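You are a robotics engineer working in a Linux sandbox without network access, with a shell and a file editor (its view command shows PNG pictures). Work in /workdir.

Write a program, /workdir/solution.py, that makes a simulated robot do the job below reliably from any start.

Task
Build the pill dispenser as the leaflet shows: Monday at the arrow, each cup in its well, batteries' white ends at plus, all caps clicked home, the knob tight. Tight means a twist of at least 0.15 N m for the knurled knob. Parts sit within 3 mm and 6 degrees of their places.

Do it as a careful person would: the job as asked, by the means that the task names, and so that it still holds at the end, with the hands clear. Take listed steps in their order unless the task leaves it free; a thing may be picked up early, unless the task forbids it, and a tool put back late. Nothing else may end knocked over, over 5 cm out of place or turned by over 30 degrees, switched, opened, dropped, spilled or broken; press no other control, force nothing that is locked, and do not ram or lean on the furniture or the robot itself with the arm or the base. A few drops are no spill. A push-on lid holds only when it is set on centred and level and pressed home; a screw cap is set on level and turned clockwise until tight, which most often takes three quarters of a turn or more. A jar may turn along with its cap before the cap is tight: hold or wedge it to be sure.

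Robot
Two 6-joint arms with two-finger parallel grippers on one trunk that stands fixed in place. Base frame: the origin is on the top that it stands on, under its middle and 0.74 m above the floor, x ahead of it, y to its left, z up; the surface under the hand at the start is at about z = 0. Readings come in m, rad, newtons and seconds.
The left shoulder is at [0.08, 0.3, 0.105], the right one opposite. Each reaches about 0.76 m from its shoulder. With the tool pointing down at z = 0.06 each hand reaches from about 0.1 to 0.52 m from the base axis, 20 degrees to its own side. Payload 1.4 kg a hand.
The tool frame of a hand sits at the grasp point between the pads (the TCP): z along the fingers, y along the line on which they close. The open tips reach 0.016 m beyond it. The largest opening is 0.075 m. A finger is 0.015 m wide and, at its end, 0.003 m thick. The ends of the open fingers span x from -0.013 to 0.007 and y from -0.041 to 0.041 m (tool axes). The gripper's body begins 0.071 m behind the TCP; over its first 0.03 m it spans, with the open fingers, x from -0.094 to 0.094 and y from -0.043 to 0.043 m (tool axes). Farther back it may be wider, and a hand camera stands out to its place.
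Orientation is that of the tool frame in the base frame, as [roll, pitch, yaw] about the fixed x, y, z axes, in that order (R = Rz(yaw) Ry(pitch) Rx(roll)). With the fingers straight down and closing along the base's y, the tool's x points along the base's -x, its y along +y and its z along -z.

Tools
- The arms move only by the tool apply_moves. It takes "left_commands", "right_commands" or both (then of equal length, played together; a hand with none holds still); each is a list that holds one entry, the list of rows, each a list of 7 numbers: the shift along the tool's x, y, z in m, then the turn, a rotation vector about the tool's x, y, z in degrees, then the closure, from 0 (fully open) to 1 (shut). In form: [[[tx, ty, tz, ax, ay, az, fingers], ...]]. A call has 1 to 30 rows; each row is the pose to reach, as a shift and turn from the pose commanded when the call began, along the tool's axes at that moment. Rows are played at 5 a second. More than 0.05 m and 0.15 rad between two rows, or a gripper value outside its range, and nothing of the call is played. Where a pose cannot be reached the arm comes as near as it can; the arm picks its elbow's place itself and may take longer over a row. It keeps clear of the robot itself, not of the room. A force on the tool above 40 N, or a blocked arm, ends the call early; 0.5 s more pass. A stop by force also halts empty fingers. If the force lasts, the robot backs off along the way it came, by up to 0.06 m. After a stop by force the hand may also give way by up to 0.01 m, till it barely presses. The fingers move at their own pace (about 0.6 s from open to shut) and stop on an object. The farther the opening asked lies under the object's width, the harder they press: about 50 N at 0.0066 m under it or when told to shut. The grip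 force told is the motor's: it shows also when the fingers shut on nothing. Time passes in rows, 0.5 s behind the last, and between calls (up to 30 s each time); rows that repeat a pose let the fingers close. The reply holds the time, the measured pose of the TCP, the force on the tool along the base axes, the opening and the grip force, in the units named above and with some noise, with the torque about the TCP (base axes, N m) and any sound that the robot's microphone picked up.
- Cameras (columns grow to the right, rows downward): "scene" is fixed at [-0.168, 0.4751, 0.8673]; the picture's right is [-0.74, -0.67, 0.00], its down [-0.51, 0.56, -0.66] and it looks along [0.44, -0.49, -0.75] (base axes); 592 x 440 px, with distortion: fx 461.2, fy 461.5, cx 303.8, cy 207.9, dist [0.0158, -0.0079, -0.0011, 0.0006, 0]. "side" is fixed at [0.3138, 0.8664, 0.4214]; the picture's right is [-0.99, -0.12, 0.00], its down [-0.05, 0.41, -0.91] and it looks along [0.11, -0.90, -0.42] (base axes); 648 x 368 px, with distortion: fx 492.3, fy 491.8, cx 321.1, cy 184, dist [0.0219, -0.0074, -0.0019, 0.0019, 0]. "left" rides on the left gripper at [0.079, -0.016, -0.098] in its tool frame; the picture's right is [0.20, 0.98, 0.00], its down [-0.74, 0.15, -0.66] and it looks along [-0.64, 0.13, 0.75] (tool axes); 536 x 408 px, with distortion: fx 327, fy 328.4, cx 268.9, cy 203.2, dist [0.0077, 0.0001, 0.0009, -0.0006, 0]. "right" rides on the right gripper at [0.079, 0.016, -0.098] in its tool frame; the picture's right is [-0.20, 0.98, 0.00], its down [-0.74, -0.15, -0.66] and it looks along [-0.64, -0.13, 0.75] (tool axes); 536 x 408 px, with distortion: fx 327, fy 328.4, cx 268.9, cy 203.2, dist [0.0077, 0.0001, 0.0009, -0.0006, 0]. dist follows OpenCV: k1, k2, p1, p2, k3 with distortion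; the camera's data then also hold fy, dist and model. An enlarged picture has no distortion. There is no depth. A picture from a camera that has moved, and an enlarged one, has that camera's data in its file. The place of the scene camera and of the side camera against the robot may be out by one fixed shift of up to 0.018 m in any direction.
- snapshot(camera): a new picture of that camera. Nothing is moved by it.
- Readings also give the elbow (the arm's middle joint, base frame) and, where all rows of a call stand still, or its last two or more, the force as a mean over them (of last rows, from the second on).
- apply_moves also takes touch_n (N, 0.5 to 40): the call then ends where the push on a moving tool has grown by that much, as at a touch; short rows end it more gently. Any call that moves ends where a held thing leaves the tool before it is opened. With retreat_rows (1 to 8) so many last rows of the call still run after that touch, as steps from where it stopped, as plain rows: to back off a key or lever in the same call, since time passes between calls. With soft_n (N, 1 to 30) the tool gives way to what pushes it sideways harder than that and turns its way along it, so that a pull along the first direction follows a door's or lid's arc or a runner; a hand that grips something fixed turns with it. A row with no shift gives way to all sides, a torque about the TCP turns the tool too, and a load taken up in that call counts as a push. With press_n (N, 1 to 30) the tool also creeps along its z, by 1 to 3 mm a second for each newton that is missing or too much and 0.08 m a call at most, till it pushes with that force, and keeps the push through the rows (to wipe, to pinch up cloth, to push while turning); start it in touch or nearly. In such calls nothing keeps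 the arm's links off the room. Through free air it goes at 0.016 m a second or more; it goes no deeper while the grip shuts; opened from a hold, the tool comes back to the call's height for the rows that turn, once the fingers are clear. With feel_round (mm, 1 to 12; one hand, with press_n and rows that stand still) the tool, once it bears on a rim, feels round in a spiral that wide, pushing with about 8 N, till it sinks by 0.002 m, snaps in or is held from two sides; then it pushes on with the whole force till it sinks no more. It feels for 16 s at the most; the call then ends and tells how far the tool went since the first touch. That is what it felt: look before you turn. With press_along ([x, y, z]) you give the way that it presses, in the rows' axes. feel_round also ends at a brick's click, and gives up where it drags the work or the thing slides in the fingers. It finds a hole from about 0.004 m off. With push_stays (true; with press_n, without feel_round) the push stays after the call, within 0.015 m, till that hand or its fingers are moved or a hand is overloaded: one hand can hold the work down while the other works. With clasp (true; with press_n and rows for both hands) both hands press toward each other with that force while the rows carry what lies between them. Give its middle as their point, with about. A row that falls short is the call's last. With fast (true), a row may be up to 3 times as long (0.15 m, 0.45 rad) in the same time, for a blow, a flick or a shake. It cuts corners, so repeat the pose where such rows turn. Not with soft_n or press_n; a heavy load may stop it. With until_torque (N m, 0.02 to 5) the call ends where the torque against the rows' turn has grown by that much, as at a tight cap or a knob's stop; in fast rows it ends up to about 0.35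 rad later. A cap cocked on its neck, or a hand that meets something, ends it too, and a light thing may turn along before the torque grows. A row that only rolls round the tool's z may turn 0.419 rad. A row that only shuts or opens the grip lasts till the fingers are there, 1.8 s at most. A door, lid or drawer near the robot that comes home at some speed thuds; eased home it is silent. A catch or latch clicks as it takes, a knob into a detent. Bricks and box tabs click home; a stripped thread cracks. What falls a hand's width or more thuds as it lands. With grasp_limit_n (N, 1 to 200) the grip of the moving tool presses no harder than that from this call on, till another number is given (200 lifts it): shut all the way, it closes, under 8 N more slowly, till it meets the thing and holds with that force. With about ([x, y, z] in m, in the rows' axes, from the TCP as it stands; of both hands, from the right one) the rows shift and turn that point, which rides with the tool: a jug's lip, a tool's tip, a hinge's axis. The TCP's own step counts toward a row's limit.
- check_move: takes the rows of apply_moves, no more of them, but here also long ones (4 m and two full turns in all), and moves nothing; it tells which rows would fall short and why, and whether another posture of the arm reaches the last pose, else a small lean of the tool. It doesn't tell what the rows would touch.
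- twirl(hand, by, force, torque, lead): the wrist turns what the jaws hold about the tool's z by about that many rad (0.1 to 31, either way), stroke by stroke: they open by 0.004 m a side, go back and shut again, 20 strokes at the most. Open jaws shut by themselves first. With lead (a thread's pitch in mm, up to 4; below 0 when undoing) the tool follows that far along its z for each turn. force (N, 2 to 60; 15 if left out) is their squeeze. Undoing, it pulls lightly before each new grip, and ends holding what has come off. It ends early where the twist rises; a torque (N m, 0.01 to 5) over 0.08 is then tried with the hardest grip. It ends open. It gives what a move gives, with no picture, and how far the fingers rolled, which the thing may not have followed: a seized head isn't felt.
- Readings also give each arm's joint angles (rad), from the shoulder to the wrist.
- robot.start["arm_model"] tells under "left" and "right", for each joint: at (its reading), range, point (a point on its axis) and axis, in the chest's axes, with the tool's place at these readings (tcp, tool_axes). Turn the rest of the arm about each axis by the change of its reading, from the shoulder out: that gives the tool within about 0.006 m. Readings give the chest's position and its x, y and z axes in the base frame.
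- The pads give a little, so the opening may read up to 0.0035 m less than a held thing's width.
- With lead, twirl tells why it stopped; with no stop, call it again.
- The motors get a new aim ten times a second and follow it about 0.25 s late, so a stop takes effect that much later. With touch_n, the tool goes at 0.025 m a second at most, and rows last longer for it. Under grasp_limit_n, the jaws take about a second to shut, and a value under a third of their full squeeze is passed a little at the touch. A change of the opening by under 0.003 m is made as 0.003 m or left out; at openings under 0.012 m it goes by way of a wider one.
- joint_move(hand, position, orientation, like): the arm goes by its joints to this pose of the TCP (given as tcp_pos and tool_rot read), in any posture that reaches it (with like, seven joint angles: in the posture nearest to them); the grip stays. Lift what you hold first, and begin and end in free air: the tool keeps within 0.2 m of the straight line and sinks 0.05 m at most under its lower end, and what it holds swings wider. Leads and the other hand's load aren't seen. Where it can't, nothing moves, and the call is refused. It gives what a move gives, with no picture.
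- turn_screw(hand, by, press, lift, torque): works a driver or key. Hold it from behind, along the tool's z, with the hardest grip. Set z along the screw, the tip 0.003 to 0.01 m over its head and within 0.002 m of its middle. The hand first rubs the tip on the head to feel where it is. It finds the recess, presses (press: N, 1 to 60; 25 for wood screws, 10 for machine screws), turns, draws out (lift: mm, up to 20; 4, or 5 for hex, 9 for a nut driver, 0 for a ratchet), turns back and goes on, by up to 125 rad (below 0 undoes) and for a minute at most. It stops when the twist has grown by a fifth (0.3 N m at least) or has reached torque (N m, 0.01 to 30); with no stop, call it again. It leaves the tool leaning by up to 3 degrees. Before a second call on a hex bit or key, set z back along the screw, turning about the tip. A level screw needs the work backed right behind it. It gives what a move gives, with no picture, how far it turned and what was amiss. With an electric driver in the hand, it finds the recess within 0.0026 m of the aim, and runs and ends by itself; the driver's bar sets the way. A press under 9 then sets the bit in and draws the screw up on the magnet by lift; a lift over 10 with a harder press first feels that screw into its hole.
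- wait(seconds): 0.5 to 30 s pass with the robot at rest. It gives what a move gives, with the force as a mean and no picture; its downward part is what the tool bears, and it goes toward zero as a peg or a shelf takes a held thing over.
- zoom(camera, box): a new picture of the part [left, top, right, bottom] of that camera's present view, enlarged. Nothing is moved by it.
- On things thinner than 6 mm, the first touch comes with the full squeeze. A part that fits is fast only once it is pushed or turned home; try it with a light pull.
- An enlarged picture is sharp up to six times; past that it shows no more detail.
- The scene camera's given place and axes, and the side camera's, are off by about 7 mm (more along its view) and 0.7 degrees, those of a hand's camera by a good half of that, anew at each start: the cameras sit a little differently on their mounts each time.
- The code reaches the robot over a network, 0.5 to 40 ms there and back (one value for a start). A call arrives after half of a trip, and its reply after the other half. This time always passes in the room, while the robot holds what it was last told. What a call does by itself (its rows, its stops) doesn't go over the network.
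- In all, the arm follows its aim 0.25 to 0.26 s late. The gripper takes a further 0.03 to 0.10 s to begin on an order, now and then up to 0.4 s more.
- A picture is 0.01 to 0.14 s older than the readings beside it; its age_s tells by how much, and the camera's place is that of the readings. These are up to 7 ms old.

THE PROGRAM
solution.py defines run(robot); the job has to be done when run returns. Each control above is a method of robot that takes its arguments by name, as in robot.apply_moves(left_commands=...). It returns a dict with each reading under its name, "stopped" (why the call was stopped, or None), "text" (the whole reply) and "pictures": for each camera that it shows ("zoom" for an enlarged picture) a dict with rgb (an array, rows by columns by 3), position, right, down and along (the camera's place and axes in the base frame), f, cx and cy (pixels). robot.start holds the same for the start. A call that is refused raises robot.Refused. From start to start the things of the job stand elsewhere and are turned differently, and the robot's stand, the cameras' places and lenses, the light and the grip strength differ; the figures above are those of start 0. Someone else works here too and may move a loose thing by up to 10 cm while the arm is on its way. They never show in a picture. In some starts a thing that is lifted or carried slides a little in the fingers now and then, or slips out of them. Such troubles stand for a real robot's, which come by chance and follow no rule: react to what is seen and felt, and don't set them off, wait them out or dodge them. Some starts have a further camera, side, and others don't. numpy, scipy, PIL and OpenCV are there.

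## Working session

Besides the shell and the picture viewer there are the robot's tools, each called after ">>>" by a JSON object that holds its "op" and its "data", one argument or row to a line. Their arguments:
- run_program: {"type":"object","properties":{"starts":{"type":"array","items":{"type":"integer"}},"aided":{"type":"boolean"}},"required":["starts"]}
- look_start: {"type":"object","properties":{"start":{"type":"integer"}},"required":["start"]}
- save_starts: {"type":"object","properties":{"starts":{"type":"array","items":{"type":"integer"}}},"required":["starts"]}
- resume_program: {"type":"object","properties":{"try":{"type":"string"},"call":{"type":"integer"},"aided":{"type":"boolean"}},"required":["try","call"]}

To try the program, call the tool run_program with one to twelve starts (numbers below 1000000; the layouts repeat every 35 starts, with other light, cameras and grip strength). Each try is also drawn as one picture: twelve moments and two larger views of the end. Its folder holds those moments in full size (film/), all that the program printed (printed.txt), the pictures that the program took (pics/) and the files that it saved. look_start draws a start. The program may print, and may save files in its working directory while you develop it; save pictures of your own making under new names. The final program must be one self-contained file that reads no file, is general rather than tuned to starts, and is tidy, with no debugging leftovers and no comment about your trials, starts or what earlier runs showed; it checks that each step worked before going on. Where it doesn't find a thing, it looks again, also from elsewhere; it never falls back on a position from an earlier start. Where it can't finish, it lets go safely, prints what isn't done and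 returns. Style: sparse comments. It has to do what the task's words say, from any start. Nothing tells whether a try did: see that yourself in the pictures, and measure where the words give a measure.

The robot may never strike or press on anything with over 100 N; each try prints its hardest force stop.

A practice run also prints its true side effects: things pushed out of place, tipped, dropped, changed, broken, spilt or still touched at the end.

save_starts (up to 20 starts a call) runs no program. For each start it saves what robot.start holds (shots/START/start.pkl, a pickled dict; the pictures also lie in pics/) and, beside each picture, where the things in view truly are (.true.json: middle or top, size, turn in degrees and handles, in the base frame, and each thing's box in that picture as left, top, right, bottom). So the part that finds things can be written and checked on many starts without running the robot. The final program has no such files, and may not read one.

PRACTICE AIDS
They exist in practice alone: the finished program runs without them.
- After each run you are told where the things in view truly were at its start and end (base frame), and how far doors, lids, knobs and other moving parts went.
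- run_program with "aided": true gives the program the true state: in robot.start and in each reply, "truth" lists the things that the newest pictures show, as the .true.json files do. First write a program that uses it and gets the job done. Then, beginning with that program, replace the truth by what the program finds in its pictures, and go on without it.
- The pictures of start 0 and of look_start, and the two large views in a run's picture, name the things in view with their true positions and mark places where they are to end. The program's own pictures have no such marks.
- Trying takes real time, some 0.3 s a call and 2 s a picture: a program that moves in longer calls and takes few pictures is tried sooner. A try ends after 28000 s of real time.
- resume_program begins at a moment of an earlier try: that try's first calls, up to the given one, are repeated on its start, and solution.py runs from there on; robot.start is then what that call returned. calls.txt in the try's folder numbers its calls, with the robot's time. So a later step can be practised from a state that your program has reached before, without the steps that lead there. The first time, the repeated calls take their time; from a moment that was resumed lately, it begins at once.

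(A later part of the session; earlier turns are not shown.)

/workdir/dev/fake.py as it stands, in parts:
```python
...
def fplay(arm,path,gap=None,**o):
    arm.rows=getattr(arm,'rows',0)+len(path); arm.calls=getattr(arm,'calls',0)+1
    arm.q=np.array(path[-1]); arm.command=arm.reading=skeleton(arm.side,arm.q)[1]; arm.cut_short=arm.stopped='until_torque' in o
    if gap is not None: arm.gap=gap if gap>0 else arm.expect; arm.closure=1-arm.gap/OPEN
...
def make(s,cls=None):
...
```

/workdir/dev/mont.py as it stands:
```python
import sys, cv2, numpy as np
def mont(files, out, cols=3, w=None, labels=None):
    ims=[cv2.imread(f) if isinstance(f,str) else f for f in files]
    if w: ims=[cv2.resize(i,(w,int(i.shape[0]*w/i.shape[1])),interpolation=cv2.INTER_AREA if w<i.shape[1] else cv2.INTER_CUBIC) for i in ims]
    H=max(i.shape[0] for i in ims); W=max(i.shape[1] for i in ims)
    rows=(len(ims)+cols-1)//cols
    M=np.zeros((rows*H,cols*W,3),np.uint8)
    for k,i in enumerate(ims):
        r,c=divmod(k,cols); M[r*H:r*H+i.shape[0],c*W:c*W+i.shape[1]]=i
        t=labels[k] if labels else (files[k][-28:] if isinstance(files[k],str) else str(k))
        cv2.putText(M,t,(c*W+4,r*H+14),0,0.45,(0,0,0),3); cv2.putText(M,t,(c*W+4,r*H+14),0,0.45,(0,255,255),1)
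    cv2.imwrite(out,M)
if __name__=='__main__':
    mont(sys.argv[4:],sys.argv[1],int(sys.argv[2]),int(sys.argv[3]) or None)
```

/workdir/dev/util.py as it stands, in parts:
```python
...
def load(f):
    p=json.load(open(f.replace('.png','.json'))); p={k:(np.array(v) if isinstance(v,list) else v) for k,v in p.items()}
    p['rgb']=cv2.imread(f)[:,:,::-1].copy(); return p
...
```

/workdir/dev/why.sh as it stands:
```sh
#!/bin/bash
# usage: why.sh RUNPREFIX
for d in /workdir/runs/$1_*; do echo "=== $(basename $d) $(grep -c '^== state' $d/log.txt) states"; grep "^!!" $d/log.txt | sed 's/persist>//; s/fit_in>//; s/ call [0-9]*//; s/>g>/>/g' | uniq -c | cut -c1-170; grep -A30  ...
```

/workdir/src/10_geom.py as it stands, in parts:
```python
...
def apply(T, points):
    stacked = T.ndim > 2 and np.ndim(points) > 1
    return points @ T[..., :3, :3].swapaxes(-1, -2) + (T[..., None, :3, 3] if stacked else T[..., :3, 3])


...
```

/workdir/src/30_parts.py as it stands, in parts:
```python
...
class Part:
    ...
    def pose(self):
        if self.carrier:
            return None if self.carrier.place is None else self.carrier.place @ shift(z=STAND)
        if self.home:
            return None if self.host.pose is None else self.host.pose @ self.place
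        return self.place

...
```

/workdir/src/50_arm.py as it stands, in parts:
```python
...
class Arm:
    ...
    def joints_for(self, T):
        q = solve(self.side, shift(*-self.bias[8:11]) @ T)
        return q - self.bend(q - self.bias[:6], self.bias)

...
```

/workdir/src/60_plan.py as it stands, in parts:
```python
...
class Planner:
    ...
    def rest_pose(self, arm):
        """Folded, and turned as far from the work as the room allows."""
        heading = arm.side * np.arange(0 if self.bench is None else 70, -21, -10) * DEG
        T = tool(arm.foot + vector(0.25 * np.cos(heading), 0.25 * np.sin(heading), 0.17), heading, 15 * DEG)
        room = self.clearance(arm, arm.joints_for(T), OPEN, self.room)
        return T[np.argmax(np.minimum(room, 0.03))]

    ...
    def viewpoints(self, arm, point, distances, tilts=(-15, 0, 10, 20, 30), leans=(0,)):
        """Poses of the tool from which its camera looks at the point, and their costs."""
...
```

```bash
cd /workdir; cat dev/fake.py; cat dev/truthmap.py; ls dev shots | head -100
```

```text
"""Kinematic stand-in: checks grips, views and routes on all layouts."""
exec(open('/workdir/dev/lib.py').read())
exec(open('/workdir/dev/truthmap.py').read())
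BEN=pickle.load(open('/workdir/dev/benches.pkl','rb'))
class R: pass
class FFit:
    def __init__(s,T): s.T,s.score,s.count=T,0.9,100
    def seen(s,v): return 0.9
class FView: pass
def fplay(arm,path,gap=None,**o):
    arm.rows=getattr(arm,'rows',0)+len(path); arm.calls=getattr(arm,'calls',0)+1
    arm.q=np.array(path[-1]); arm.command=arm.reading=skeleton(arm.side,arm.q)[1]; arm.cut_short=arm.stopped='until_torque' in o
    if gap is not None: arm.gap=gap if gap>0 else arm.expect; arm.closure=1-arm.gap/OPEN
def fview(arm,points=None):
    v=FView(); v.hand=arm.pose; v.picture=None; return v
_src=open('/workdir/dev/t10.py').read(); exec(_src[_src.index('def prep'):_src.index('bd=')]+_src[_src.index('def cyl'):_src.index('K=list')])
PF={'px': 21.0, 'py': 95.4, 'ph': 37.2, 'pm': 20.9, 'r1': 31.5, 'h1': 97.9, 'm1': 12.1, 'sr': 41.9, 'sz': 109.3, 'sl': 0.01, 'sm': 30.7, 'um': 38.2, 'tr': 72.2, 'th': 82.4, 'tm': -11.9, 'pr': 2.4, 'cx': 77.9, 'cy': 16.3, 'cz': -109.2, 'cr': 21.3, 'dx': -33.6, 'dz': -75.0, 'dr': -218.5, 'palm': 7.7, 'bx': -25.6, 'wr': -89.8}
def frefusals(arm,path,gap=None):
    arm.checks=getattr(arm,'checks',0)+1; n=len(path)
    return list(np.flatnonzero(~(model(PF,prep(np.full(n,arm.side),np.asarray(path),np.full(n,gap or OPEN*(1-arm.closure))))>float(os.environ.get('SAFE',3)))))
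Arm.refusals=frefusals
Arm.play=fplay; Arm.view=fview; Arm.find_fingers=lambda a,p:None; Arm.view_of=lambda a,p:fview(a); Arm.push=lambda a,f:setattr(a,'clicks',a.clicks+1)
class Fake(Job):
    def refit(s,arm,views,part,guess,*a): return FFit(guess)
    def shut(s,arm,part,width,*a): arm.gap=width-MM
    def is_seated(s,*a): return True
    def take_anyhow(s,part): s.anyhow=getattr(s,'anyhow',[])+[part.name[:7]+('*' if s.holder(part) else '')]; Job.take_anyhow(s,part)
    def put_down(s,arm,pose): s.downs=getattr(s,'downs',0)+1; Job.put_down(s,arm,pose)
    def locate(s,part): pass
    def inspect(s,part): s.look_at(part)
    def note_trouble(s,e): pass
    def refit_grip(s,arm,views,*a): return FFit(arm.pose@arm.grip)
    def relocate(s,arm,view,part,reach): return FFit(part.pose)
    def note(s,*a): return True
    def without_arms(s,v): return v
    def height_over(s,*a): return 0
def make(s,cls=None):
    r=R(); r.start=start_of(s); P=(cls or Fake)(r); set_truth(P,truth_of(s))
    for a in P.arms: a.lag=a.lag*0
    P.bench=flat(0.473 if s in(15,18) else 0.523,np.round((BEN[s]+0.01)/0.05)*0.05-0.01); P.room=MOUNTINGS+placed(BENCH,P.bench)
    for p in P.parts:
        if p.place is None:
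            c=[flat(x,P.bench[1,3]+y) for x,y in((0.5,0.42),(0.42,0.42),(0.4,0.35),(0.3,0.3))] if p.name=='knob' else [flat(0.45,P.bench[1,3]-0.17,0,0.012)]
            p.place=max(c,key=lambda T:distance_to(P.obstacles(),T[None,:3,3],0.06)[0])
    P.stand.place=levelled(P.washer.place)
    return P
if __name__=='__main__':
  import traceback
  for s in map(int,sys.argv[1:]) if len(sys.argv)>1 else range(35):
    P=make(s); out=[]; t0=time.time()
    def attempt(name,f):
        try: f()
        except Trouble as e:
            tb=[x.name for x in traceback.extract_tb(sys.exc_info()[2])][2:]
            out.append('%s: %s %s'%(name,e,'>'.join(tb)))
            pickle.dump((s,[(a.q,a.gap,None if a.load is None else P.parts.index(a.load),a.grip) for a in P.arms],[(p.place,p.home) for p in P.parts],getattr(P,'last_route',None)),open('/tmp/fail_%d_%s.pkl'%(s,name.replace(' ','')),'wb'))
            for a in P.arms:
                a.load=None; fplay(a,[a.joints_for(P.rest_pose(a))])
    _route=P.route
    def route(arm,goal,gap,*a): P.last_route=(P.arms.index(arm),goal,gap); return _route(arm,goal,gap,*a)
    P.route=route
    for a in P.arms: attempt('cal'+a.hand[0],lambda:P.calibrate(a,P.base,6))
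    for p in P.parts:
        attempt(p.name[:7],lambda:(P.fit_in(p),p is P.knob and P.tighten(p))); p.place,p.home,p.carrier=p.seat,True,None
        for a in P.arms: a.nsh=getattr(a,'nsh',0)+len(a.shunned); a.shunned=[]
    print(s,'%.0fs'%(time.time()-t0),'rows',sum(a.rows for a in P.arms),'calls',sum(a.calls for a in P.arms),'shunned',sum(a.nsh for a in P.arms),'downs',getattr(P,'downs',0),getattr(P,'anyhow',''),'; '.join(out),flush=True)
def truth_pose(t):
    n=t['name']; c=t['centre']; z=t['foot_top_z'][0]; T=flat(c[0],c[1],(t['yaw']+90)*DEG,z)
    if n=='dispenser base': T=T@shift(0.04)
    if n=='dispenser cover': T=T@shift(0.0065)
    return T
def truth_parts(P,tr):
    out=[]; bats=[p for p in P.parts if p.name=='battery']
    for t in tr:
        n=t['name']
        if n=='dispenser base': out.append((P.base,t))
        elif n=='dispenser battery':
            if bats: out.append((bats.pop(0),t))
        else:
            n={'dispenser cover':'cover','cover washer':'washer','knurled knob':'knob'}.get(n,n).replace(' dose','')
            out+=[(p,t) for p in P.parts if p.name.lower()==n]
    return out
def set_truth(P,tr):
    for p,t in truth_parts(P,tr): p.place=truth_pose(t)
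dev:
Pbase.pkl
armerr.pkl
ba0.py
base0.py
basemodel.py
baseviews.pkl
benches.pkl
benches.py
build.sh
cases.pkl
cfg.py
e1.py
e2.py
e3.py
e4.py
fake.py
hooks.py
k0.py
lay.py
lib.py
map.py
mont.py
names.py
pack.py
plan_test.py
rec.py
replay.py
selfdata.pkl
slides.py
src_old
stat.py
sub.py
t.py
t1.py
t10.py
t11.py
t12.py
t13.py
t14.py
t15.py
t2.py
t3.py
t4.py
t5.py
t6.py
t7.py
t8.py
t9.py
trace.py
truthmap.py
tune.py
util.py
vdata.py
why.sh
x1.py
x10.py
x11.py
x12.py
x13.py
x14.py
x2.py
x3.py
x4.py
x5.py
x6.py
x7.py
x8.py
x9.py

shots:
0
1
10
11
12
13
14
15
16
17
18
19
2
20
21
22
23
24
25
26
27
28
29
3
30
31
32
33
34
```

```bash
cd /workdir; cat dev/lib.py; ls runs/031_start46/pics | head; python - <<'E'
import json,glob
for f in sorted(glob.glob('/workdir/shots/11/pics/*scene*.true.json')):
    for t in json.load(open(f)) if isinstance(json.load(open(f)),list) else json.load(open(f))['things']: print(t['name'],t['centre'],t['yaw'])
E
```

```text
import sys,os; sys.path.insert(0,'/workdir/dev')
import pickle,glob,json,time
for f in sorted(glob.glob('/workdir/src/*.py')): exec(compile(open(f).read(),f,'exec'))
np.set_printoptions(precision=3,suppress=True,linewidth=200)
from mont import mont
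from util import load,rect
def draw(view,fits,scale=1):
    im=cv2.resize(view.rgb[:,:,::-1],None,fx=scale,fy=scale,interpolation=cv2.INTER_CUBIC).copy()
    cs,_=cv2.findContours(cv2.resize(view.hidden,None,fx=scale,fy=scale,interpolation=cv2.INTER_NEAREST),cv2.RETR_LIST,cv2.CHAIN_APPROX_SIMPLE); cv2.drawContours(im,cs,-1,(255,128,0),1)
    for f in fits:
        for e in f.edges:
            if e.view is not view: continue
            w=e.misses(f.T,1.5)[1]
            for p,k in zip(view.pixel(apply(f.T,e.local)),w):
                cv2.circle(im,tuple(np.round(((p+0.5)*scale-0.5)*16).astype(int)),16,(0,255,0) if k>0.4 else (255,0,255),-1,cv2.LINE_AA,4)
    return im
FING=np.array([(x,y,z) for xs,ys,z in (((-9,5),(-0.5,4),17),((-30,11),(-0.5,12),-20),((-75,17),(-0.5,33),-62)) for x in xs for y in ys])*MM
def cover_fingers(view,hand,gap,pad=2.5*MM):
    for s in (-1,1):
        pts=(FING+[0,gap/2,0])*[1,s,1]
        for a,b in ((0,8),(4,12)):
            cv2.fillConvexPoly(view.hidden,cv2.convexHull(np.round(view.pixel(apply(hand,pts[a:b]))).astype(np.int32)),1)
    body=[(x*MM,y*MM,z*MM) for x in(-95,8) for y in(-70,70) for z in(-58,-75)]
    cv2.fillConvexPoly(view.hidden,cv2.convexHull(np.round(view.pixel(apply(hand,body))).astype(np.int32)),1)
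    k=int(pad*view.f/0.13)*2+1
    view.hidden=cv2.dilate(view.hidden,np.ones((k,k),np.uint8))
def dimfit(model,P,shots,free,prior=3.0,iters=4,spread=[.02]*3+[.06]*3,reach=6,verbose=True):
    """shots: dicts with views,guess,T"""
    P=dict(P); P0=dict(P)
    for it in range(iters):
        S=model(P); H=np.eye(len(free))/prior**2*1e-6*1e6; g=np.array([(P0[k]-P[k]) for k in free])/prior**2; sc=[]
        Sd=[model({**P,k:P[k]+1e-4}) for k in free]
        for sh in shots:
            sp=sh.get('spread',spread); ar=sh.get('around',())
            f=Fit(sh["views"],S,sh["guess"],np.diag(sp)**2,reach=reach,start=sh['T'],around=ar); sh['T']=f.T; sh['fit']=f; sc.append(f.score)
            if f.score<0.3: continue
            A=[];M=[];W=[]
            for e in f.edges:
                v=e.view; e.measure(5); miss,w,sl=e.misses(f.T,3.0 if it<iters-2 else 1.5)
                pts=apply(f.T,e.local); D=np.zeros((len(e),len(free)))
                for k in np.unique(e.owner):
                    so=S[k]; ST=f.T@so.T; dist=v.depth(ST[:3,3]+ST[:3,2]*so.z.mean()); spc=6*dist/v.f
                    r0=apply(ST,so.rims(apply(inv(ST),v.eye),spc)[1]); m=np.flatnonzero(e.owner==k)
                    near=np.argmin(((pts[m,None]-r0[None])**2).sum(2),1)
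                    for j,Sj in enumerate(Sd):
                        s2=Sj[k]
                        if np.array_equal(s2.T,so.T) and np.array_equal(s2.z,so.z) and s2.radius==so.radius and s2.bore==so.bore and s2.fillet==so.fillet and np.array_equal(s2.outline,so.outline): continue
                        ST2=f.T@s2.T; r1=apply(ST2,s2.rims(apply(inv(ST2),v.eye),spc)[1])
                        if len(r1)==len(r0): D[m,j]=((r1-r0)[near]*sl[m,:3]).sum(1)/1e-4
                A.append(np.c_[sl,D]);M.append(miss);W.append(w)
            A,M,W=map(np.concatenate,(A,M,W)); N=(A.T*W/5)@A; b=(A.T*W/5)@M
            pr=np.diag(np.asarray(sp,float)**-2); N[:6,:6]+=pr; b[:6]+=pr@between(f.T,sh['guess'])
            K=N[6:,:6]@np.linalg.inv(N[:6,:6]); H+=N[6:,6:]-K@N[:6,6:]; g+=b[6:]-K@b[:6]
        d=np.linalg.solve(H,g)
        for k,x in zip(free,d): P[k]+=x*(1.5 if it<iters-2 else 1)
        if verbose: print(it,'score %.3f min %.2f'%(np.mean(sc),np.min(sc)),'maxstep %.2f'%np.abs(d).max(),flush=True)
    sd=np.sqrt(np.diag(np.linalg.inv(H)))
    print(', '.join('%s=%.2f'%(k,P[k])+('(%.1f)'%s if s>0.15 else '') for k,s in zip(free,sd)))
    return P
def mount_of(pic,T,gap):
    v=View(pic); v.T=inv(T)@v.T; S=finger_model(gap)
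    C=np.diag([.003]*3+[.005]*3)**2; f=Fit([v],S,np.eye(4),C,reach=24); f=Fit([v],S,np.eye(4),C,reach=8,start=f.T)
    return f.T
def shots_of(word,runs=(19,17)):
    out=[]
    for run in runs:
        D=pickle.load(open(f'/workdir/runs/007_start{run}/log.pkl','rb'))
        for l in D['log']:
            if word in l['thing']['name']:
                vs=[View(p) for p in l['pics']]
                for v in vs: cover_fingers(v,l['T'],0.075,6*MM)
                t=l['thing']; out.append(dict(views=vs,thing=t,run=run,h=l['h'],hand=l['T']))
    return out
def truth_of(s):
    out={}
    for cam in ('scene','side','left','right'):
        tr=json.load(open(f'/workdir/shots/{s}/pics/000_{cam}.true.json'))
        tr=tr if isinstance(tr,list) else tr.get('things',tr)
        for t in tr: out[(t['name'],tuple(t['centre']))]=t
    return list(out.values())
def start_of(s): return pickle.load(open(f'/workdir/shots/{s}/start.pkl','rb'))
def unpack(d):
    v=View({**d['pic'],'rgb':cv2.imdecode(d['pic']['rgb'],1)},d['T']); v.hand=d['hand']; v.hidden=np.unpackbits(d['hidden'])[:v.hidden.size].reshape(v.hidden.shape); return v
def wire(view,solids,im=None,col=(0,255,255)):
    im=view.rgb[:,:,::-1].copy() if im is None else im
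    for s in solids:
        c=apply(s.T,s.corners); n=len(c)//2
        for i in range(n):
            for a,b in ((i,(i+1)%n),(n+i,n+(i+1)%n))+(((i,n+i),) if n<10 or i%4==0 else ()):
                p=np.linspace(c[a],c[b],40); p=p[view.depth(p)>0.03]
                if len(p)>1: cv2.polylines(im,[np.clip(view.pixel(p),-5000,5000).round().astype(np.int32)],False,col,1,cv2.LINE_AA)
    return im
000_left.json
000_left.png
000_right.json
000_right.png
000_scene.json
000_scene.png
000_side.json
000_side.png
001_zoom.json
001_zoom.png
dispenser base [0.36, -0.386, 0.05] -90.0
monday dose cup [0.305, -0.627, 0.016] -55.0
tuesday dose cup [0.129, -0.434, 0.016] 179.0
wednesday dose cup [0.26, -0.7, 0.016] 7.0
thursday dose cup [0.377, -0.539, 0.016] -105.0
friday dose cup [0.089, -0.553, 0.016] 2.0
saturday dose cup [0.36, -0.708, 0.016] 177.0
sunday dose cup [0.361, -0.6, 0.016] -74.0
cup wheel [0.39, -0.145, 0.015] -32.0
dispenser cover [0.516, -0.699, 0.029] 100.0
cover washer [0.452, -0.526, 0.013] -89.0
dispenser battery [0.147, -0.305, 0.007] -45.0
dispenser battery [0.174, -0.418, 0.007] -90.0
battery hatch [0.069, -0.135, 0.011] 117.0
alarm lens [0.517, 0.042, 0.012] 155.0
window lid [0.271, 0.085, 0.012] -65.0
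```

View /workdir/runs/031_start46/film.png

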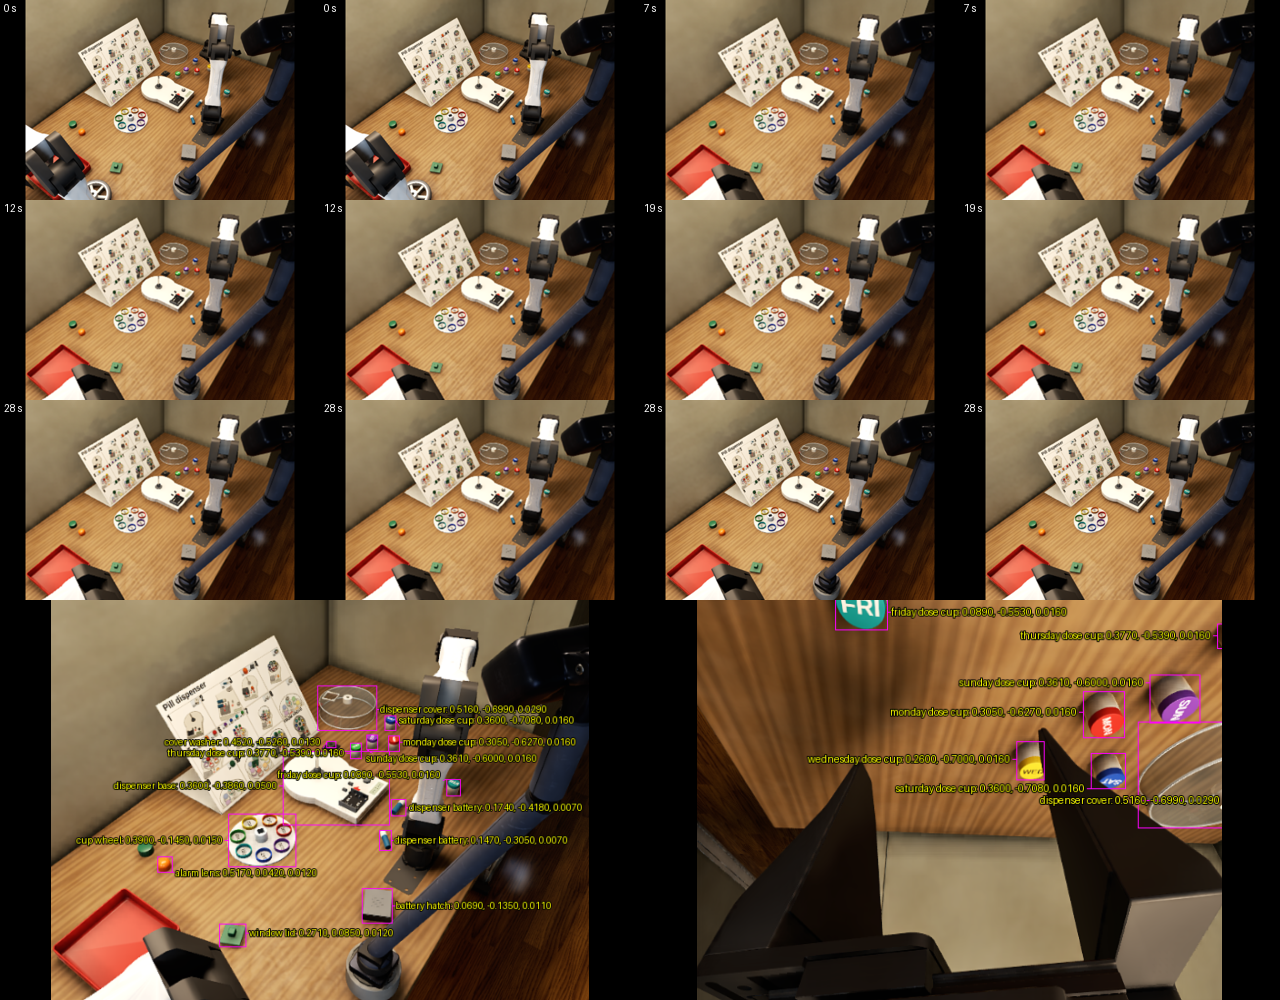

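```bash
cd /workdir; export OMP_NUM_THREADS=1 OPENBLAS_NUM_THREADS=1; cat > /tmp/vp.py <<'E'
import sys; sys.argv=['x']; __name__='m'
exec(open('/workdir/dev/fake.py').read())
for s in range(35):
    P=make(s); out=[]
    for a in P.arms: fplay(a,[a.joints_for(P.rest_pose(a))])
    for p in P.parts: p.place=None
    P.stand.place=None
    for a in P.arms:
        pt=apply(P.base.pose,P.base.corners.mean(0))-[0,0.035*a.side,0]
        out.append([len(P.viewpoints(a,pt,d,t,(-20,0,20))[0]) for d,t in (((0.22,0.28,0.35,0.45),(-15,0,10,20,30)),((0.22,0.28,0.35,0.45),(-15,0,15,30,45,60)),((0.55,),(-15,0,15,30,45,60)))])
    print(s,P.base.pose[:2,3],P.parts[4].pose,out)
E
python /tmp/vp.py; cat dev/slides.py; cat /tmp/t1.txt | tail -20
```

```text
0 [ 0.4  -0.08] None [[129, 131, 1], [168, 154, 0]]
1 [0.3889 0.1138] None [[169, 142, 0], [114, 112, 0]]
2 [0.402 0.113] None [[170, 151, 0], [110, 109, 0]]
3 [ 0.302  -0.3683] None [[0, 15, 10], [134, 107, 0]]
4 [0.4  0.12] None [[174, 150, 0], [107, 106, 0]]
5 [ 0.3788 -0.1798] None [[51, 72, 7], [152, 129, 0]]
6 [ 0.4    -0.0734] None [[131, 136, 1], [163, 149, 0]]
7 [0.397  0.1197] None [[174, 147, 0], [110, 108, 0]]
8 [0.4  0.12] None [[170, 146, 0], [110, 108, 0]]
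9 [ 0.4  -0.08] None [[125, 127, 1], [167, 153, 0]]
10 [0.401  0.0056] None [[147, 144, 0], [150, 150, 0]]
11 [ 0.4   -0.386] None [[0, 14, 10], [140, 116, 0]]
12 [0.4  0.12] None [[169, 145, 0], [109, 108, 0]]
13 [ 0.4  -0.08] None [[129, 131, 1], [168, 154, 0]]
14 [ 0.4  -0.18] None [[55, 79, 8], [170, 146, 0]]
15 [ 0.362  -0.3334] None [[5, 25, 11], [103, 87, 0]]
16 [0.4069 0.0322] None [[157, 151, 0], [145, 148, 0]]
17 [ 0.4  -0.18] None [[54, 78, 8], [167, 143, 0]]
18 [ 0.35 -0.13] None [[101, 103, 2], [146, 121, 0]]
19 [0.4  0.12] None [[169, 145, 0], [110, 109, 0]]
20 [ 0.411  -0.0204] None [[142, 142, 0], [154, 151, 0]]
21 [ 0.377  -0.1984] None [[47, 68, 7], [145, 125, 0]]
22 [ 0.4  -0.08] None [[126, 129, 1], [164, 150, 0]]
23 [ 0.408  -0.0866] None [[126, 129, 2], [170, 158, 0]]
24 [ 0.4  -0.18] None [[56, 79, 8], [169, 144, 0]]
25 [0.4  0.12] None [[173, 149, 0], [108, 107, 0]]
26 [ 0.4  -0.18] None [[53, 76, 8], [167, 143, 0]]
27 [0.382  0.0217] None [[150, 145, 0], [147, 144, 0]]
28 [0.398  0.1153] None [[170, 144, 0], [108, 106, 0]]
29 [ 0.334 -0.081] None [[76, 93, 4], [119, 116, 0]]
30 [ 0.4  -0.18] None [[53, 76, 8], [169, 145, 0]]
31 [0.3997 0.0131] None [[154, 148, 0], [147, 144, 0]]
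32 [0.4  0.02] None [[147, 143, 0], [147, 147, 0]]
33 [ 0.413  -0.2727] None [[13, 41, 9], [155, 132, 0]]
34 [0.4058 0.0915] None [[167, 153, 0], [121, 127, 0]]
import re,glob,sys,numpy as np
num=lambda s:np.array([float(x) for x in re.findall(r'-?\d+\.\d',s)])
for f in sorted(sum([glob.glob('/workdir/runs/%s_*/log.txt'%r) for r in sys.argv[1:]],[])):
    part='';out=[]
    for l in open(f):
        m=re.match(r'## (.*) (left|right) tilt (-?\d+)',l)
        if m: part=m[1]; j=0; tilt=m[3]
        if l.startswith('## makeshift'): part='mk'; j=0; tilt='?'
        m=re.match(r'\s+(\d+) grip (loose )?(\d\.\d+) n \d+ (.*)',l)
        if m and not m[2]: firm=float(m[3]); j+=1
        if m and m[2]:
            d=num(m[4])
            if float(m[3])>max(firm+0.15,0.4) and (part!='washer' or j==1): out.append('%s#%d@%s t%s %.2f>%s x%.1f z%.1f r%.1f'%(part[:9],j,m[1],tilt,firm,m[3],d[0],d[2],d[4]))
        if 'left the tool' in l: out.append('OUT '+part)
    print(f.split('/')[3],'; '.join(out))
24
{'k': 1.0, 'R': 15, 'R2': 15, 'h': 23, 'H': 32, 'f': 0.7, 'f2': 1.5} loss -0.507 z1 z2|firm|loose|firm|loose [-0.2 -0.2 -0.2  0.8  1.   0.1 -0.5  0.5 -2.   1.5] sd [2.1 2.  0.7 0.8 0.9 0.7 0.7 0.7 2.3 1.3] [0.68 0.59 0.47 0.52 0.46]
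{'k': 1.005, 'R': 15, 'R2': 15, 'h': 23, 'H': 32, 'f': 0.7, 'f2': 3.3} loss -0.555 z1 z2|firm|loose|firm|loose [-0.7 -0.7 -0.   0.3 -0.1  0.3 -0.4  0.1 -0.9  0.5] sd [2.1 2.  0.6 0.8 0.7 0.7 0.6 0.6 1.1 0.9] [0.7  0.62 0.52 0.57 0.47]
{'k': 1.015, 'R': 7.075, 'a': 24.8, 'm': 8.9, 'b': 24.0, 'f': 0.4} loss -0.632 z1 z2|firm|loose|firm|loose [ 0.4  1.2  0.2  0.1  0.4 -0.   0.2  0.3  0.2  0.5] sd [2.3 2.3 0.6 0.5 0.9 0.7 0.6 0.6 0.7 0.7] [0.75 0.62 0.6  0.6  0.68]
```

```bash
cd /workdir; python dev/slides.py 031 | cut -c1-600; grep -l "left the tool" runs/*/log.txt; grep -B12 -A25 "left the tool" runs/031_start44/log.txt | cut -c1-220
```

```text
031_start35 
031_start36 Friday cu#1@1006 t12 0.07>0.54 x0.2 z5.2 r-1.6; cover#1@1168 t36 0.15>0.46 x4.9 z3.6 r0.9; OUT cover
031_start39 mk#1@182 t? 0.35>0.53 x2.3 z-2.3 r-1.4; battery#1@323 t0 0.36>0.76 x2.4 z-2.5 r2.0; alarm len#1@408 t0 0.49>0.73 x-2.1 z3.1 r-1.8
031_start40 battery#3@230 t6 0.65>0.82 x1.6 z-1.7 r1.7; alarm len#2@289 t28 0.49>0.70 x-0.7 z-0.4 r-4.8
031_start41 alarm len#1@311 t-28 0.52>0.78 x-1.7 z0.4 r-5.6
031_start42 battery#1@142 t-10 0.58>0.77 x1.5 z-1.3 r2.3; OUT washer
031_start44 battery#1@288 t12 0.31>0.71 x3.7 z-3.2 r-0.1; OUT cover
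031_start46 
031_start48 battery#2@301 t12 0.57>0.78 x1.9 z-2.1 r0.6
031_start50 
031_start52 battery#1@166 t6 0.54>0.72 x1.4 z-1.3 r1.0
031_start53 battery#2@130 t0 0.59>0.88 x2.3 z-2.6 r1.9
runs/031_start36/log.txt
runs/031_start42/log.txt
runs/031_start44/log.txt
  1321 refit Thursday cup 0.76 n 108 [  0.5  -0.8  -0.6 | -0.0 -0.0   0.0]
  stays True
  done TRUE [  0.7   0.5  -0.2 |  0.0  0.0   6.0]
== state 11 call 1321 t 774
  1325 refit cover 0.63 n 564 [ -0.0  -0.0  -0.0 | -0.0  0.0  -0.0]
## cover right tilt -20 shunned 0 final True call 1327 t 779 real 1827 cpu 113
  1331 refit cover 0.57 n 620 [  0.4   2.0  -1.0 | -0.3  0.2   0.1]
  1339 lower True to 15.5 [ -1.3  -0.5  14.4 | -0.0  0.3   0.0] [ 3.8 -2.8  0.6]
  1340 refit cover 0.56 n 596 [  0.4   0.0   0.0 | -0.3  0.1   0.1]
  1346 lower True to 1.5 [  0.1  -0.1   1.6 |  0.1  0.2   0.0] [ 0.7 -1.4  2. ]
  1354 refit cover 0.55 n 533 [ -0.0   0.0  -0.5 | -0.3  0.2  -0.1]
  took: gap 27.4 grip vs plan [  0.1  -0.0   0.8 | -0.0 -0.3   0.1]
   [1356 apply_moves] stopped in row 4 (right hand): the held thing left the tool; the commanded pose is now the measured one
!! Lost('the cover is not where it was') persist>fit_in>fetch>rise>glide>follow>follow>play call 1356
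  found cover [ 0.49 -0.39] call 1360
  1364 refit cover 0.66 n 533 [ -0.0  -0.0  -0.0 | -0.0 -0.0   0.0]
## cover right tilt -20 shunned 0 final True call 1366 t 805 real 1863 cpu 116
  1370 refit cover 0.57 n 613 [  0.4   2.0  -1.4 | -0.3  0.2   0.1]
  1378 lower True to 15.5 [ -0.4   0.6  15.1 |  0.0  0.1   0.0] [-0.7  0.4  2.1]
  1379 refit cover 0.55 n 594 [  0.2  -0.1  -0.3 | -0.3  0.2   0.0]
  1385 lower True to 1.5 [  0.3  -0.7   2.0 | -0.1 -0.2  -0.1] [ 1.2 -0.6  2.2]
  1391 refit cover 0.56 n 530 [ -0.2  -0.7   0.3 | -0.3  0.2  -0.2]
  took: gap 27.4 grip vs plan [  0.1   0.0   0.4 | -0.1 -0.3   0.2]
  1399 grip 0.43 n 404 [  1.2   0.1   0.3 | -0.0  0.4  -0.0] gap 26.6
  1399 grip loose 0.45 n 400 [  1.4   0.1   0.4 | -0.1 -0.0  -0.0] gap 26.6
  1399 refit base 0.46 n 457 [ -0.2  -1.3   0.3 | -0.1  0.1   0.5]
    seen rel [ -2.8  -0.2  83.5 |  0.5  0.7  -0.8] TRUE [ -2.5   0.2  81.0 |  0.0  0.0  -7.0]
  1409 lower True to 33.5 [ -1.0  -1.0  34.0 | -0.3  0.3  -0.1] [-1.2 -2.  -0.2]
  1410 grip 0.40 n 400 [  0.1   0.0   0.1 |  0.0 -0.2   0.0] gap 26.6
  1410 grip loose 0.40 n 400 [  0.1   0.0   0.1 | -0.0 -0.6   0.0] gap 26.6
  1410 refit base 0.45 n 525 [  0.2  -0.4  -0.3 | -0.1  0.1  -0.2]
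    seen rel [ -2.1  -1.3  33.9 | -0.1  0.6   0.1] TRUE [ -1.5  -0.7  32.0 |  0.0  0.0  -6.0]
  1440 lower False to -6.5 [  0.2   0.2   8.4 |  0.2 -0.1   0.0] [ 0.4 -0.1  2. ]
  1450 lower True to 33.5 [  0.8   2.5  33.1 |  0.3 -0.2   0.0] [-0.1 -0.4 -0.3]
  1451 grip 0.33 n 399 [ -2.2  -0.1  -0.7 |  0.1 -1.6   0.1] gap 26.6
  1451 grip loose 0.39 n 394 [ -2.8  -0.1  -1.1 |  0.0 -3.8   0.0] gap 26.6
  1451 refit base 0.46 n 531 [ -0.2   0.7  -0.3 | -0.1  0.3   0.1]
    seen rel [ -1.3   3.2  33.2 |  1.1  1.0  -0.1] TRUE [ -0.5   3.3  26.0 |  0.0  0.0  -6.0]
```

```bash
cd /workdir; dev/why.sh 031
```

```text
=== 031_start35 18 states
      1 !! Lost('the Sunday cup is not where it was') fetch>grasp>sight_part
      1 !! Trouble('something is in the way') fetch>grasp>approach
      2 !! NoWay('no way past the robot itself') fetch>grasp>travel
=== 031_start36 13 states
      1 !! Lost('the cover is not where it was') insert>approach>lower>glide>follow>follow>play
      3 !! Trouble('the cover is not to be found') locate>find
=== 031_start39 18 states
      1 !! Lost('the battery is not where it was') fetch>take_anyhow>grasp>sight_part
      1 !! Trouble("the hand doesn't get to its place") fetch>grasp>centre
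=== 031_start40 14 states
      1 !! Trouble('something is in the way') insert>approach
      7 !! Trouble('the washer is not to be found') locate>find
=== 031_start41 18 states
      1 !! Trouble('something is in the way') fetch>grasp>approach
      1 !! NoWay('no way past the robot itself') fetch>grasp>travel
=== 031_start42 14 states
      1 !! Trouble('something is in the way') fetch>take_anyhow>grasp>approach
      1 !! Trouble('missed the battery') fetch>take_anyhow>grasp>shut
      1 !! Lost('the battery is not where it was') fetch>take_anyhow>grasp>sight_part
      1 !! Trouble('something is in the way') fetch>grasp>approach
      1 !! Lost('the Monday cup is not where it was') fetch>grasp>sight_part
      1 !! Lost('the washer is not where it was') insert>lower>glide>follow>follow>play
      2 !! Trouble('the washer is not to be found') locate>find
=== 031_start44 16 states
      1 !! Trouble('something is in the way') fetch>take_anyhow>grasp>approach
      1 !! Lost('the cover is not where it was') fetch>rise>glide>follow>follow>play
      2 !! Trouble("the cover doesn't go in") insert
=== 031_start46 0 states
      9 !! ValueError('attempt to get argmin of an empty sequence') survey>calibrate
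=== 031_start48 14 states
      1 !! Trouble('something is in the way') fetch>grasp>approach
      1 !! Trouble("the washer doesn't go in") insert
      4 !! Trouble('the washer is not to be found') locate>find
=== 031_start50 18 states
=== 031_start52 14 states
      3 !! Trouble('something is in the way') fetch>grasp>approach
      1 !! Trouble("the washer doesn't go in") insert
      7 !! Trouble('the washer is not to be found') locate>find
=== 031_start53 14 states
      2 !! Trouble('something is in the way') fetch>grasp>approach
      1 !! Trouble("the washer doesn't go in") insert
      6 !! Trouble('the washer is not to be found') locate>find
```

```bash
cd /workdir; for s in 35 41 48 52 53; do echo "=== $s"; grep -B7 "^!! Trouble('something is in the way') persist>fit_in>fetch" runs/031_start$s/log.txt | cut -c1-230; done
```

```text
=== 35
== state 9 call 1068 t 673
   [1069 check_move] right hand would fall short: row 20, 21, 22, 23, 24 (row 20: the arm would meet the robot's body; short by 0.007 m and 0.035 rad; no clear posture reaches the last pose from here; it does with the tool turned 
   [1070 check_move] right hand would fall short: row 20, 21, 22, 23, 24 (row 20: the arm would meet the robot's body; short by 0.006 m and 0.035 rad; another posture of the arm reaches the last pose)
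## Friday cup right tilt -20 shunned 2 final True call 1072 t 673 real 1680 cpu 112
  1076 refit Friday cup 0.81 n 121 [ -8.3   4.2   0.0 |  0.0  0.1   0.0]
   [1077 check_move] right hand would fall short: row 1 (row 1: the arm would meet the robot's body; short by 0.011 m and 0.0 rad; no clear posture reaches the last pose from here)
  1078 lower False to 20.0 [  9.1  -6.8  61.9 | -0.4  0.1   0.9] [ 2.6 -0.4  1.6]
!! Trouble('something is in the way') persist>fit_in>fetch>grasp>approach call 1078
=== 41
  push 12 [  0.3  -0.2  -4.5 | -0.3  0.2   0.1]
  done TRUE [  0.2   0.2   4.9 |  0.0  0.0   0.0]
== state 1 call 257 t 248
## alarm lens left tilt -10 shunned 0 final True call 262 t 254 real 662 cpu 64
  266 refit alarm lens 0.65 n 94 [ -8.5  -7.8   2.4 | -0.0  0.1   0.0]
   [267 check_move] left hand would fall short: row 1 (row 1: the arm would meet the robot's body; short by 0.013 m and 0.0 rad; no clear posture reaches the last pose from here)
  268 lower False to 20.0 [ 10.5   8.8 101.9 |  0.2 -0.5   0.0] [2.5 1.2 2. ]
!! Trouble('something is in the way') persist>fit_in>fetch>grasp>approach call 268
=== 48
  done TRUE [  0.5   0.9  -0.2 |  0.0  0.0  37.0]
== state 5 call 658 t 561
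## Tuesday cup right tilt 0 shunned 0 final True call 660 t 561 real 1337 cpu 126
  664 refit Tuesday cup 0.75 n 126 [  0.7  -1.6   0.0 | -0.1  0.0   0.0]
   [672 apply_moves] right hand out of reach, approached as far as the arm can: row 2 (row 2: the arm would meet the robot's body; short by 0.004 m and 0.0 rad)
   [673 check_move] right hand would fall short: row 1 (row 1: the arm would meet the robot's body; short by 0.007 m and 0.0 rad; another posture of the arm reaches the last pose)
  674 lower False to 20.0 [ -1.1   0.0  33.7 |  0.2  0.5  -0.1] [-0.4  0.2  1.2]
!! Trouble('something is in the way') persist>fit_in>fetch>grasp>approach call 674
=== 52
== state 5 call 658 t 474
   [659 check_move] right hand would fall short: row 21, 22, 23, 24 (row 21: the arm would meet the robot's body; short by 0.012 m and 0.0 rad; another posture of the arm reaches the last pose)
   [660 check_move] right hand would fall short: row 21, 22, 23, 24 (row 21: the arm would meet the robot's body; short by 0.015 m and 0.0 rad; no clear posture reaches the last pose from here; it does with the tool turned by [-0.
## Tuesday cup right tilt -20 shunned 2 final True call 662 t 474 real 1201 cpu 91
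  666 refit Tuesday cup 0.74 n 124 [ -1.1   2.8   0.7 |  0.1  0.1  -0.0]
   [668 apply_moves] stops so far: 1 | stopped in row 1 (right hand): the arm was blocked (arm near the robot's body); the commanded pose is now the measured one
  668 lower False to 20.0 [  2.7  -3.6  52.0 | -0.4 -0.1   0.4] [0.3 0.6 0.6]
!! Trouble('something is in the way') persist>fit_in>fetch>grasp>approach call 668
--
   [953 check_move] right hand would fall short: row 21, 22, 23, 24 (row 21: the arm would meet the robot's body; short by 0.015 m and 0.0 rad; no clear posture reaches the last pose from here; it does with the tool turned by [0.0
## Friday cup right tilt -20 shunned 2 final True call 955 t 622 real 1549 cpu 107
   [958 apply_moves] stops so far: 1
  959 refit Friday cup 0.82 n 104 [ -1.3   2.5  -0.0 |  0.1  0.0   0.0]
   [960 check_move] right hand would fall short: row 1 (row 1: the arm would meet the robot's body; short by 0.005 m and 0.0 rad; no clear posture reaches the last pose from here; it does with the tool turned by [-0.436, 0.262, 0.
   [961 apply_moves] stops so far: 1
  961 lower False to 20.0 [  1.6  -5.7  68.5 | -0.5  0.0   0.4] [ 2.5 -1.   0.8]
!! Trouble('something is in the way') persist>fit_in>fetch>grasp>approach call 961
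--
## Friday cup right tilt -28 shunned 7 final False call 967 t 631 real 1571 cpu 113
   [970 apply_moves] stops so far: 1
  971 refit Friday cup 0.90 n 76 [  0.4  -0.2   0.4 | -0.0  0.0  -0.0]
   [973 apply_moves] stops so far: 1
   [974 check_move] right hand would fall short: row 3 (row 3: the arm would meet the robot's body; short by 0.007 m and 0.0 rad; no clear posture reaches the last pose from here; it does with the tool turned by [-0.157, 0.175, 0.
   [975 apply_moves] stops so far: 1
  975 lower False to 20.0 [ -0.1  -0.4  39.4 |  0.1 -0.0  -0.1] [-1.1 -0.3  1.5]
!! Trouble('something is in the way') persist>fit_in>fetch>grasp>approach call 975
=== 53
== state 2 call 376 t 310
## battery hatch left tilt 20 shunned 0 final True call 381 t 314 real 809 cpu 75
  386 refit battery hatch 0.92 n 184 [ -0.7  -3.9   3.0 | -0.0  0.1  -0.2]
  396 lower True to 18.5 [ -0.0   0.5  20.2 |  0.2 -0.0   0.1] [ 0.2 -1.5  1. ]
  397 refit battery hatch 0.82 n 257 [ -0.0  -0.1  -0.5 | -0.1  0.3  -0.0]
   [398 check_move] left hand would fall short: row 1 (row 1: the arm would meet the robot's body; short by 0.008 m and 0.017 rad; no clear posture reaches the last pose from here; it does with the tool turned by [0.0, -0.244, 0.0
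  399 lower False to 1.5 [  0.0   0.8  20.6 |  0.2 -0.0   0.1] [ 0.1 -0.6  1.5]
!! Trouble('something is in the way') persist>fit_in>fetch>grasp>approach call 399
--
  stays True
  done TRUE [  1.1  -1.0  -0.2 | -0.0 -0.0 -132.0]
== state 7 call 817 t 541
## Sunday cup right tilt -10 shunned 0 final True call 819 t 541 real 1340 cpu 93
  823 refit Sunday cup 0.73 n 122 [ -4.1   0.9   0.1 | -0.1  0.1   0.0]
   [826 check_move] right hand would fall short: row 2 (row 2: the arm would meet the robot's body; short by 0.004 m and 0.0 rad; another posture of the arm reaches the last pose)
  827 lower False to 20.0 [  0.1  -0.8  40.8 | -0.4  0.1   0.0] [1.6 1.4 1.3]
!! Trouble('something is in the way') persist>fit_in>fetch>grasp>approach call 827
```

```bash
cd /workdir; for s in 35 41; do echo "=== $s"; grep -B9 -A3 "^!! NoWay('no way past" runs/031_start$s/log.txt | cut -c1-330; done
```

```text
=== 35
  1078 lower False to 20.0 [  9.1  -6.8  61.9 | -0.4  0.1   0.9] [ 2.6 -0.4  1.6]
!! Trouble('something is in the way') persist>fit_in>fetch>grasp>approach call 1078
   [1079 check_move] right hand would fall short: row 5, 6, 7, 8, 9, 10, 11, 12, 13, 14, 15, 16, 17, 18, 19, 20, 21 (row 5: the arm would meet the robot's body; short by 0.004 m and 0.035 rad; another posture of the arm reaches the last pose)
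## Friday cup right tilt -28 shunned 4 final True call 1081 t 682 real 1692 cpu 115
   [1082 check_move] right hand would fall short: row 1, 2, 3 (row 1: the arm would meet the robot's body; short by 0.003 m and 0.07 rad; no clear posture reaches the last pose from here; it does with the tool turned by [-0.244, -0.07, 0.087] rad about the base axes)
   [1083 check_move] right hand would fall short: row 1, 2, 3 (row 1: the arm would meet the robot's body; short by 0.003 m and 0.07 rad; no clear posture reaches the last pose from here; it does with the tool turned by [-0.244, -0.07, 0.087] rad about the base axes)
   [1084 check_move] right hand would fall short: row 1, 2, 3 (row 1: the arm would meet the robot's body; short by 0.003 m and 0.07 rad; no clear posture reaches the last pose from here; it does with the tool turned by [-0.244, -0.07, 0.087] rad about the base axes)
   [1085 check_move] right hand would fall short: row 1, 2, 3 (row 1: the arm would meet the robot's body; short by 0.003 m and 0.07 rad; no clear posture reaches the last pose from here; it does with the tool turned by [-0.244, -0.07, 0.087] rad about the base axes)
   [1086 check_move] right hand would fall short: row 1, 2, 3 (row 1: the arm would meet the robot's body; short by 0.003 m and 0.07 rad; no clear posture reaches the last pose from here; it does with the tool turned by [-0.244, -0.07, 0.087] rad about the base axes)
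!! NoWay('no way past the robot itself') persist>fit_in>fetch>grasp>travel call 1086
   [1087 check_move] right hand would fall short: row 9, 10, 11, 12, 13, 14, 15, 16, 17, 18, 19, 20, 21 (row 9: the arm would meet the robot's body; short by 0.004 m and 0.0 rad; another posture of the arm reaches the last pose)
   [1088 check_move] right hand would fall short: row 19 (row 19: the arm would meet the robot's body; short by 0.003 m and 0.035 rad; another posture of the arm reaches the last pose)
## Friday cup right tilt -36 shunned 11 final True call 1089 t 682 real 1700 cpu 117
   [1090 check_move] right hand would fall short: row 1, 2, 3, 4 (row 1: the arm would meet the robot's body; short by 0.004 m and 0.07 rad; no clear posture reaches the last pose from here; it does with the tool turned by [-0.332, 0.279, 0.297] rad about the base axes)
   [1091 check_move] right hand would fall short: row 1, 2, 3, 4 (row 1: the arm would meet the robot's body; short by 0.004 m and 0.07 rad; no clear posture reaches the last pose from here; it does with the tool turned by [-0.332, 0.279, 0.297] rad about the base axes)
   [1092 check_move] right hand would fall short: row 1, 2, 3, 4 (row 1: the arm would meet the robot's body; short by 0.004 m and 0.07 rad; no clear posture reaches the last pose from here; it does with the tool turned by [-0.332, 0.279, 0.297] rad about the base axes)
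   [1093 check_move] right hand would fall short: row 1, 2, 3, 4 (row 1: the arm would meet the robot's body; short by 0.004 m and 0.07 rad; no clear posture reaches the last pose from here; it does with the tool turned by [-0.332, 0.279, 0.297] rad about the base axes)
   [1094 check_move] right hand would fall short: row 1, 2, 3, 4 (row 1: the arm would meet the robot's body; short by 0.004 m and 0.07 rad; no clear posture reaches the last pose from here; it does with the tool turned by [-0.332, 0.279, 0.297] rad about the base axes)
!! NoWay('no way past the robot itself') persist>fit_in>fetch>grasp>travel call 1094
## Friday cup right tilt -28 shunned 17 final True call 1096 t 682 real 1703 cpu 119
  1100 refit Friday cup 0.82 n 108 [  0.4   0.6  -0.5 |  0.1  0.0  -0.0]
  1108 lower True to 20.0 [ -0.3  -0.2  20.1 | -0.0  0.1   0.2] [-1.9  0.1  1.7]
=== 41
  268 lower False to 20.0 [ 10.5   8.8 101.9 |  0.2 -0.5   0.0] [2.5 1.2 2. ]
!! Trouble('something is in the way') persist>fit_in>fetch>grasp>approach call 268
   [269 check_move] left hand would fall short: row 13, 14, 15, 16, 17, 18, 19, 20, 21, 22, 23, 24 (row 13: the arm would meet the robot's body; short by 0.005 m and 0.017 rad; another posture of the arm reaches the last pose)
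## alarm lens left tilt -20 shunned 2 final True call 271 t 257 real 679 cpu 68
   [272 check_move] left hand would fall short: row 1, 2, 3 (row 1: the arm would meet the robot's body; short by 0.005 m and 0.07 rad; no clear posture reaches the last pose from here; it does with the tool turned by [-0.244, -0.052, 0.087] rad about the base axes)
   [273 check_move] left hand would fall short: row 1, 2, 3 (row 1: the arm would meet the robot's body; short by 0.005 m and 0.07 rad; no clear posture reaches the last pose from here; it does with the tool turned by [-0.244, -0.052, 0.087] rad about the base axes)
   [274 check_move] left hand would fall short: row 1, 2, 3 (row 1: the arm would meet the robot's body; short by 0.005 m and 0.07 rad; no clear posture reaches the last pose from here; it does with the tool turned by [-0.244, -0.052, 0.087] rad about the base axes)
   [275 check_move] left hand would fall short: row 1, 2, 3 (row 1: the arm would meet the robot's body; short by 0.005 m and 0.07 rad; no clear posture reaches the last pose from here; it does with the tool turned by [-0.244, -0.052, 0.087] rad about the base axes)
   [276 check_move] left hand would fall short: row 1, 2, 3 (row 1: the arm would meet the robot's body; short by 0.005 m and 0.07 rad; no clear posture reaches the last pose from here; it does with the tool turned by [-0.244, -0.052, 0.087] rad about the base axes)
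!! NoWay('no way past the robot itself') persist>fit_in>fetch>grasp>travel call 276
   [277 check_move] left hand would fall short: row 13, 14, 15, 16, 17, 18, 19, 20, 21, 22, 23, 24 (row 13: the arm would meet the robot's body; short by 0.004 m and 0.0 rad; another posture of the arm reaches the last pose)
## alarm lens left tilt -28 shunned 9 final True call 279 t 257 real 689 cpu 71
  283 refit alarm lens 0.56 n 79 [  0.6  -0.2   1.4 | -0.0  0.0   0.0]
```

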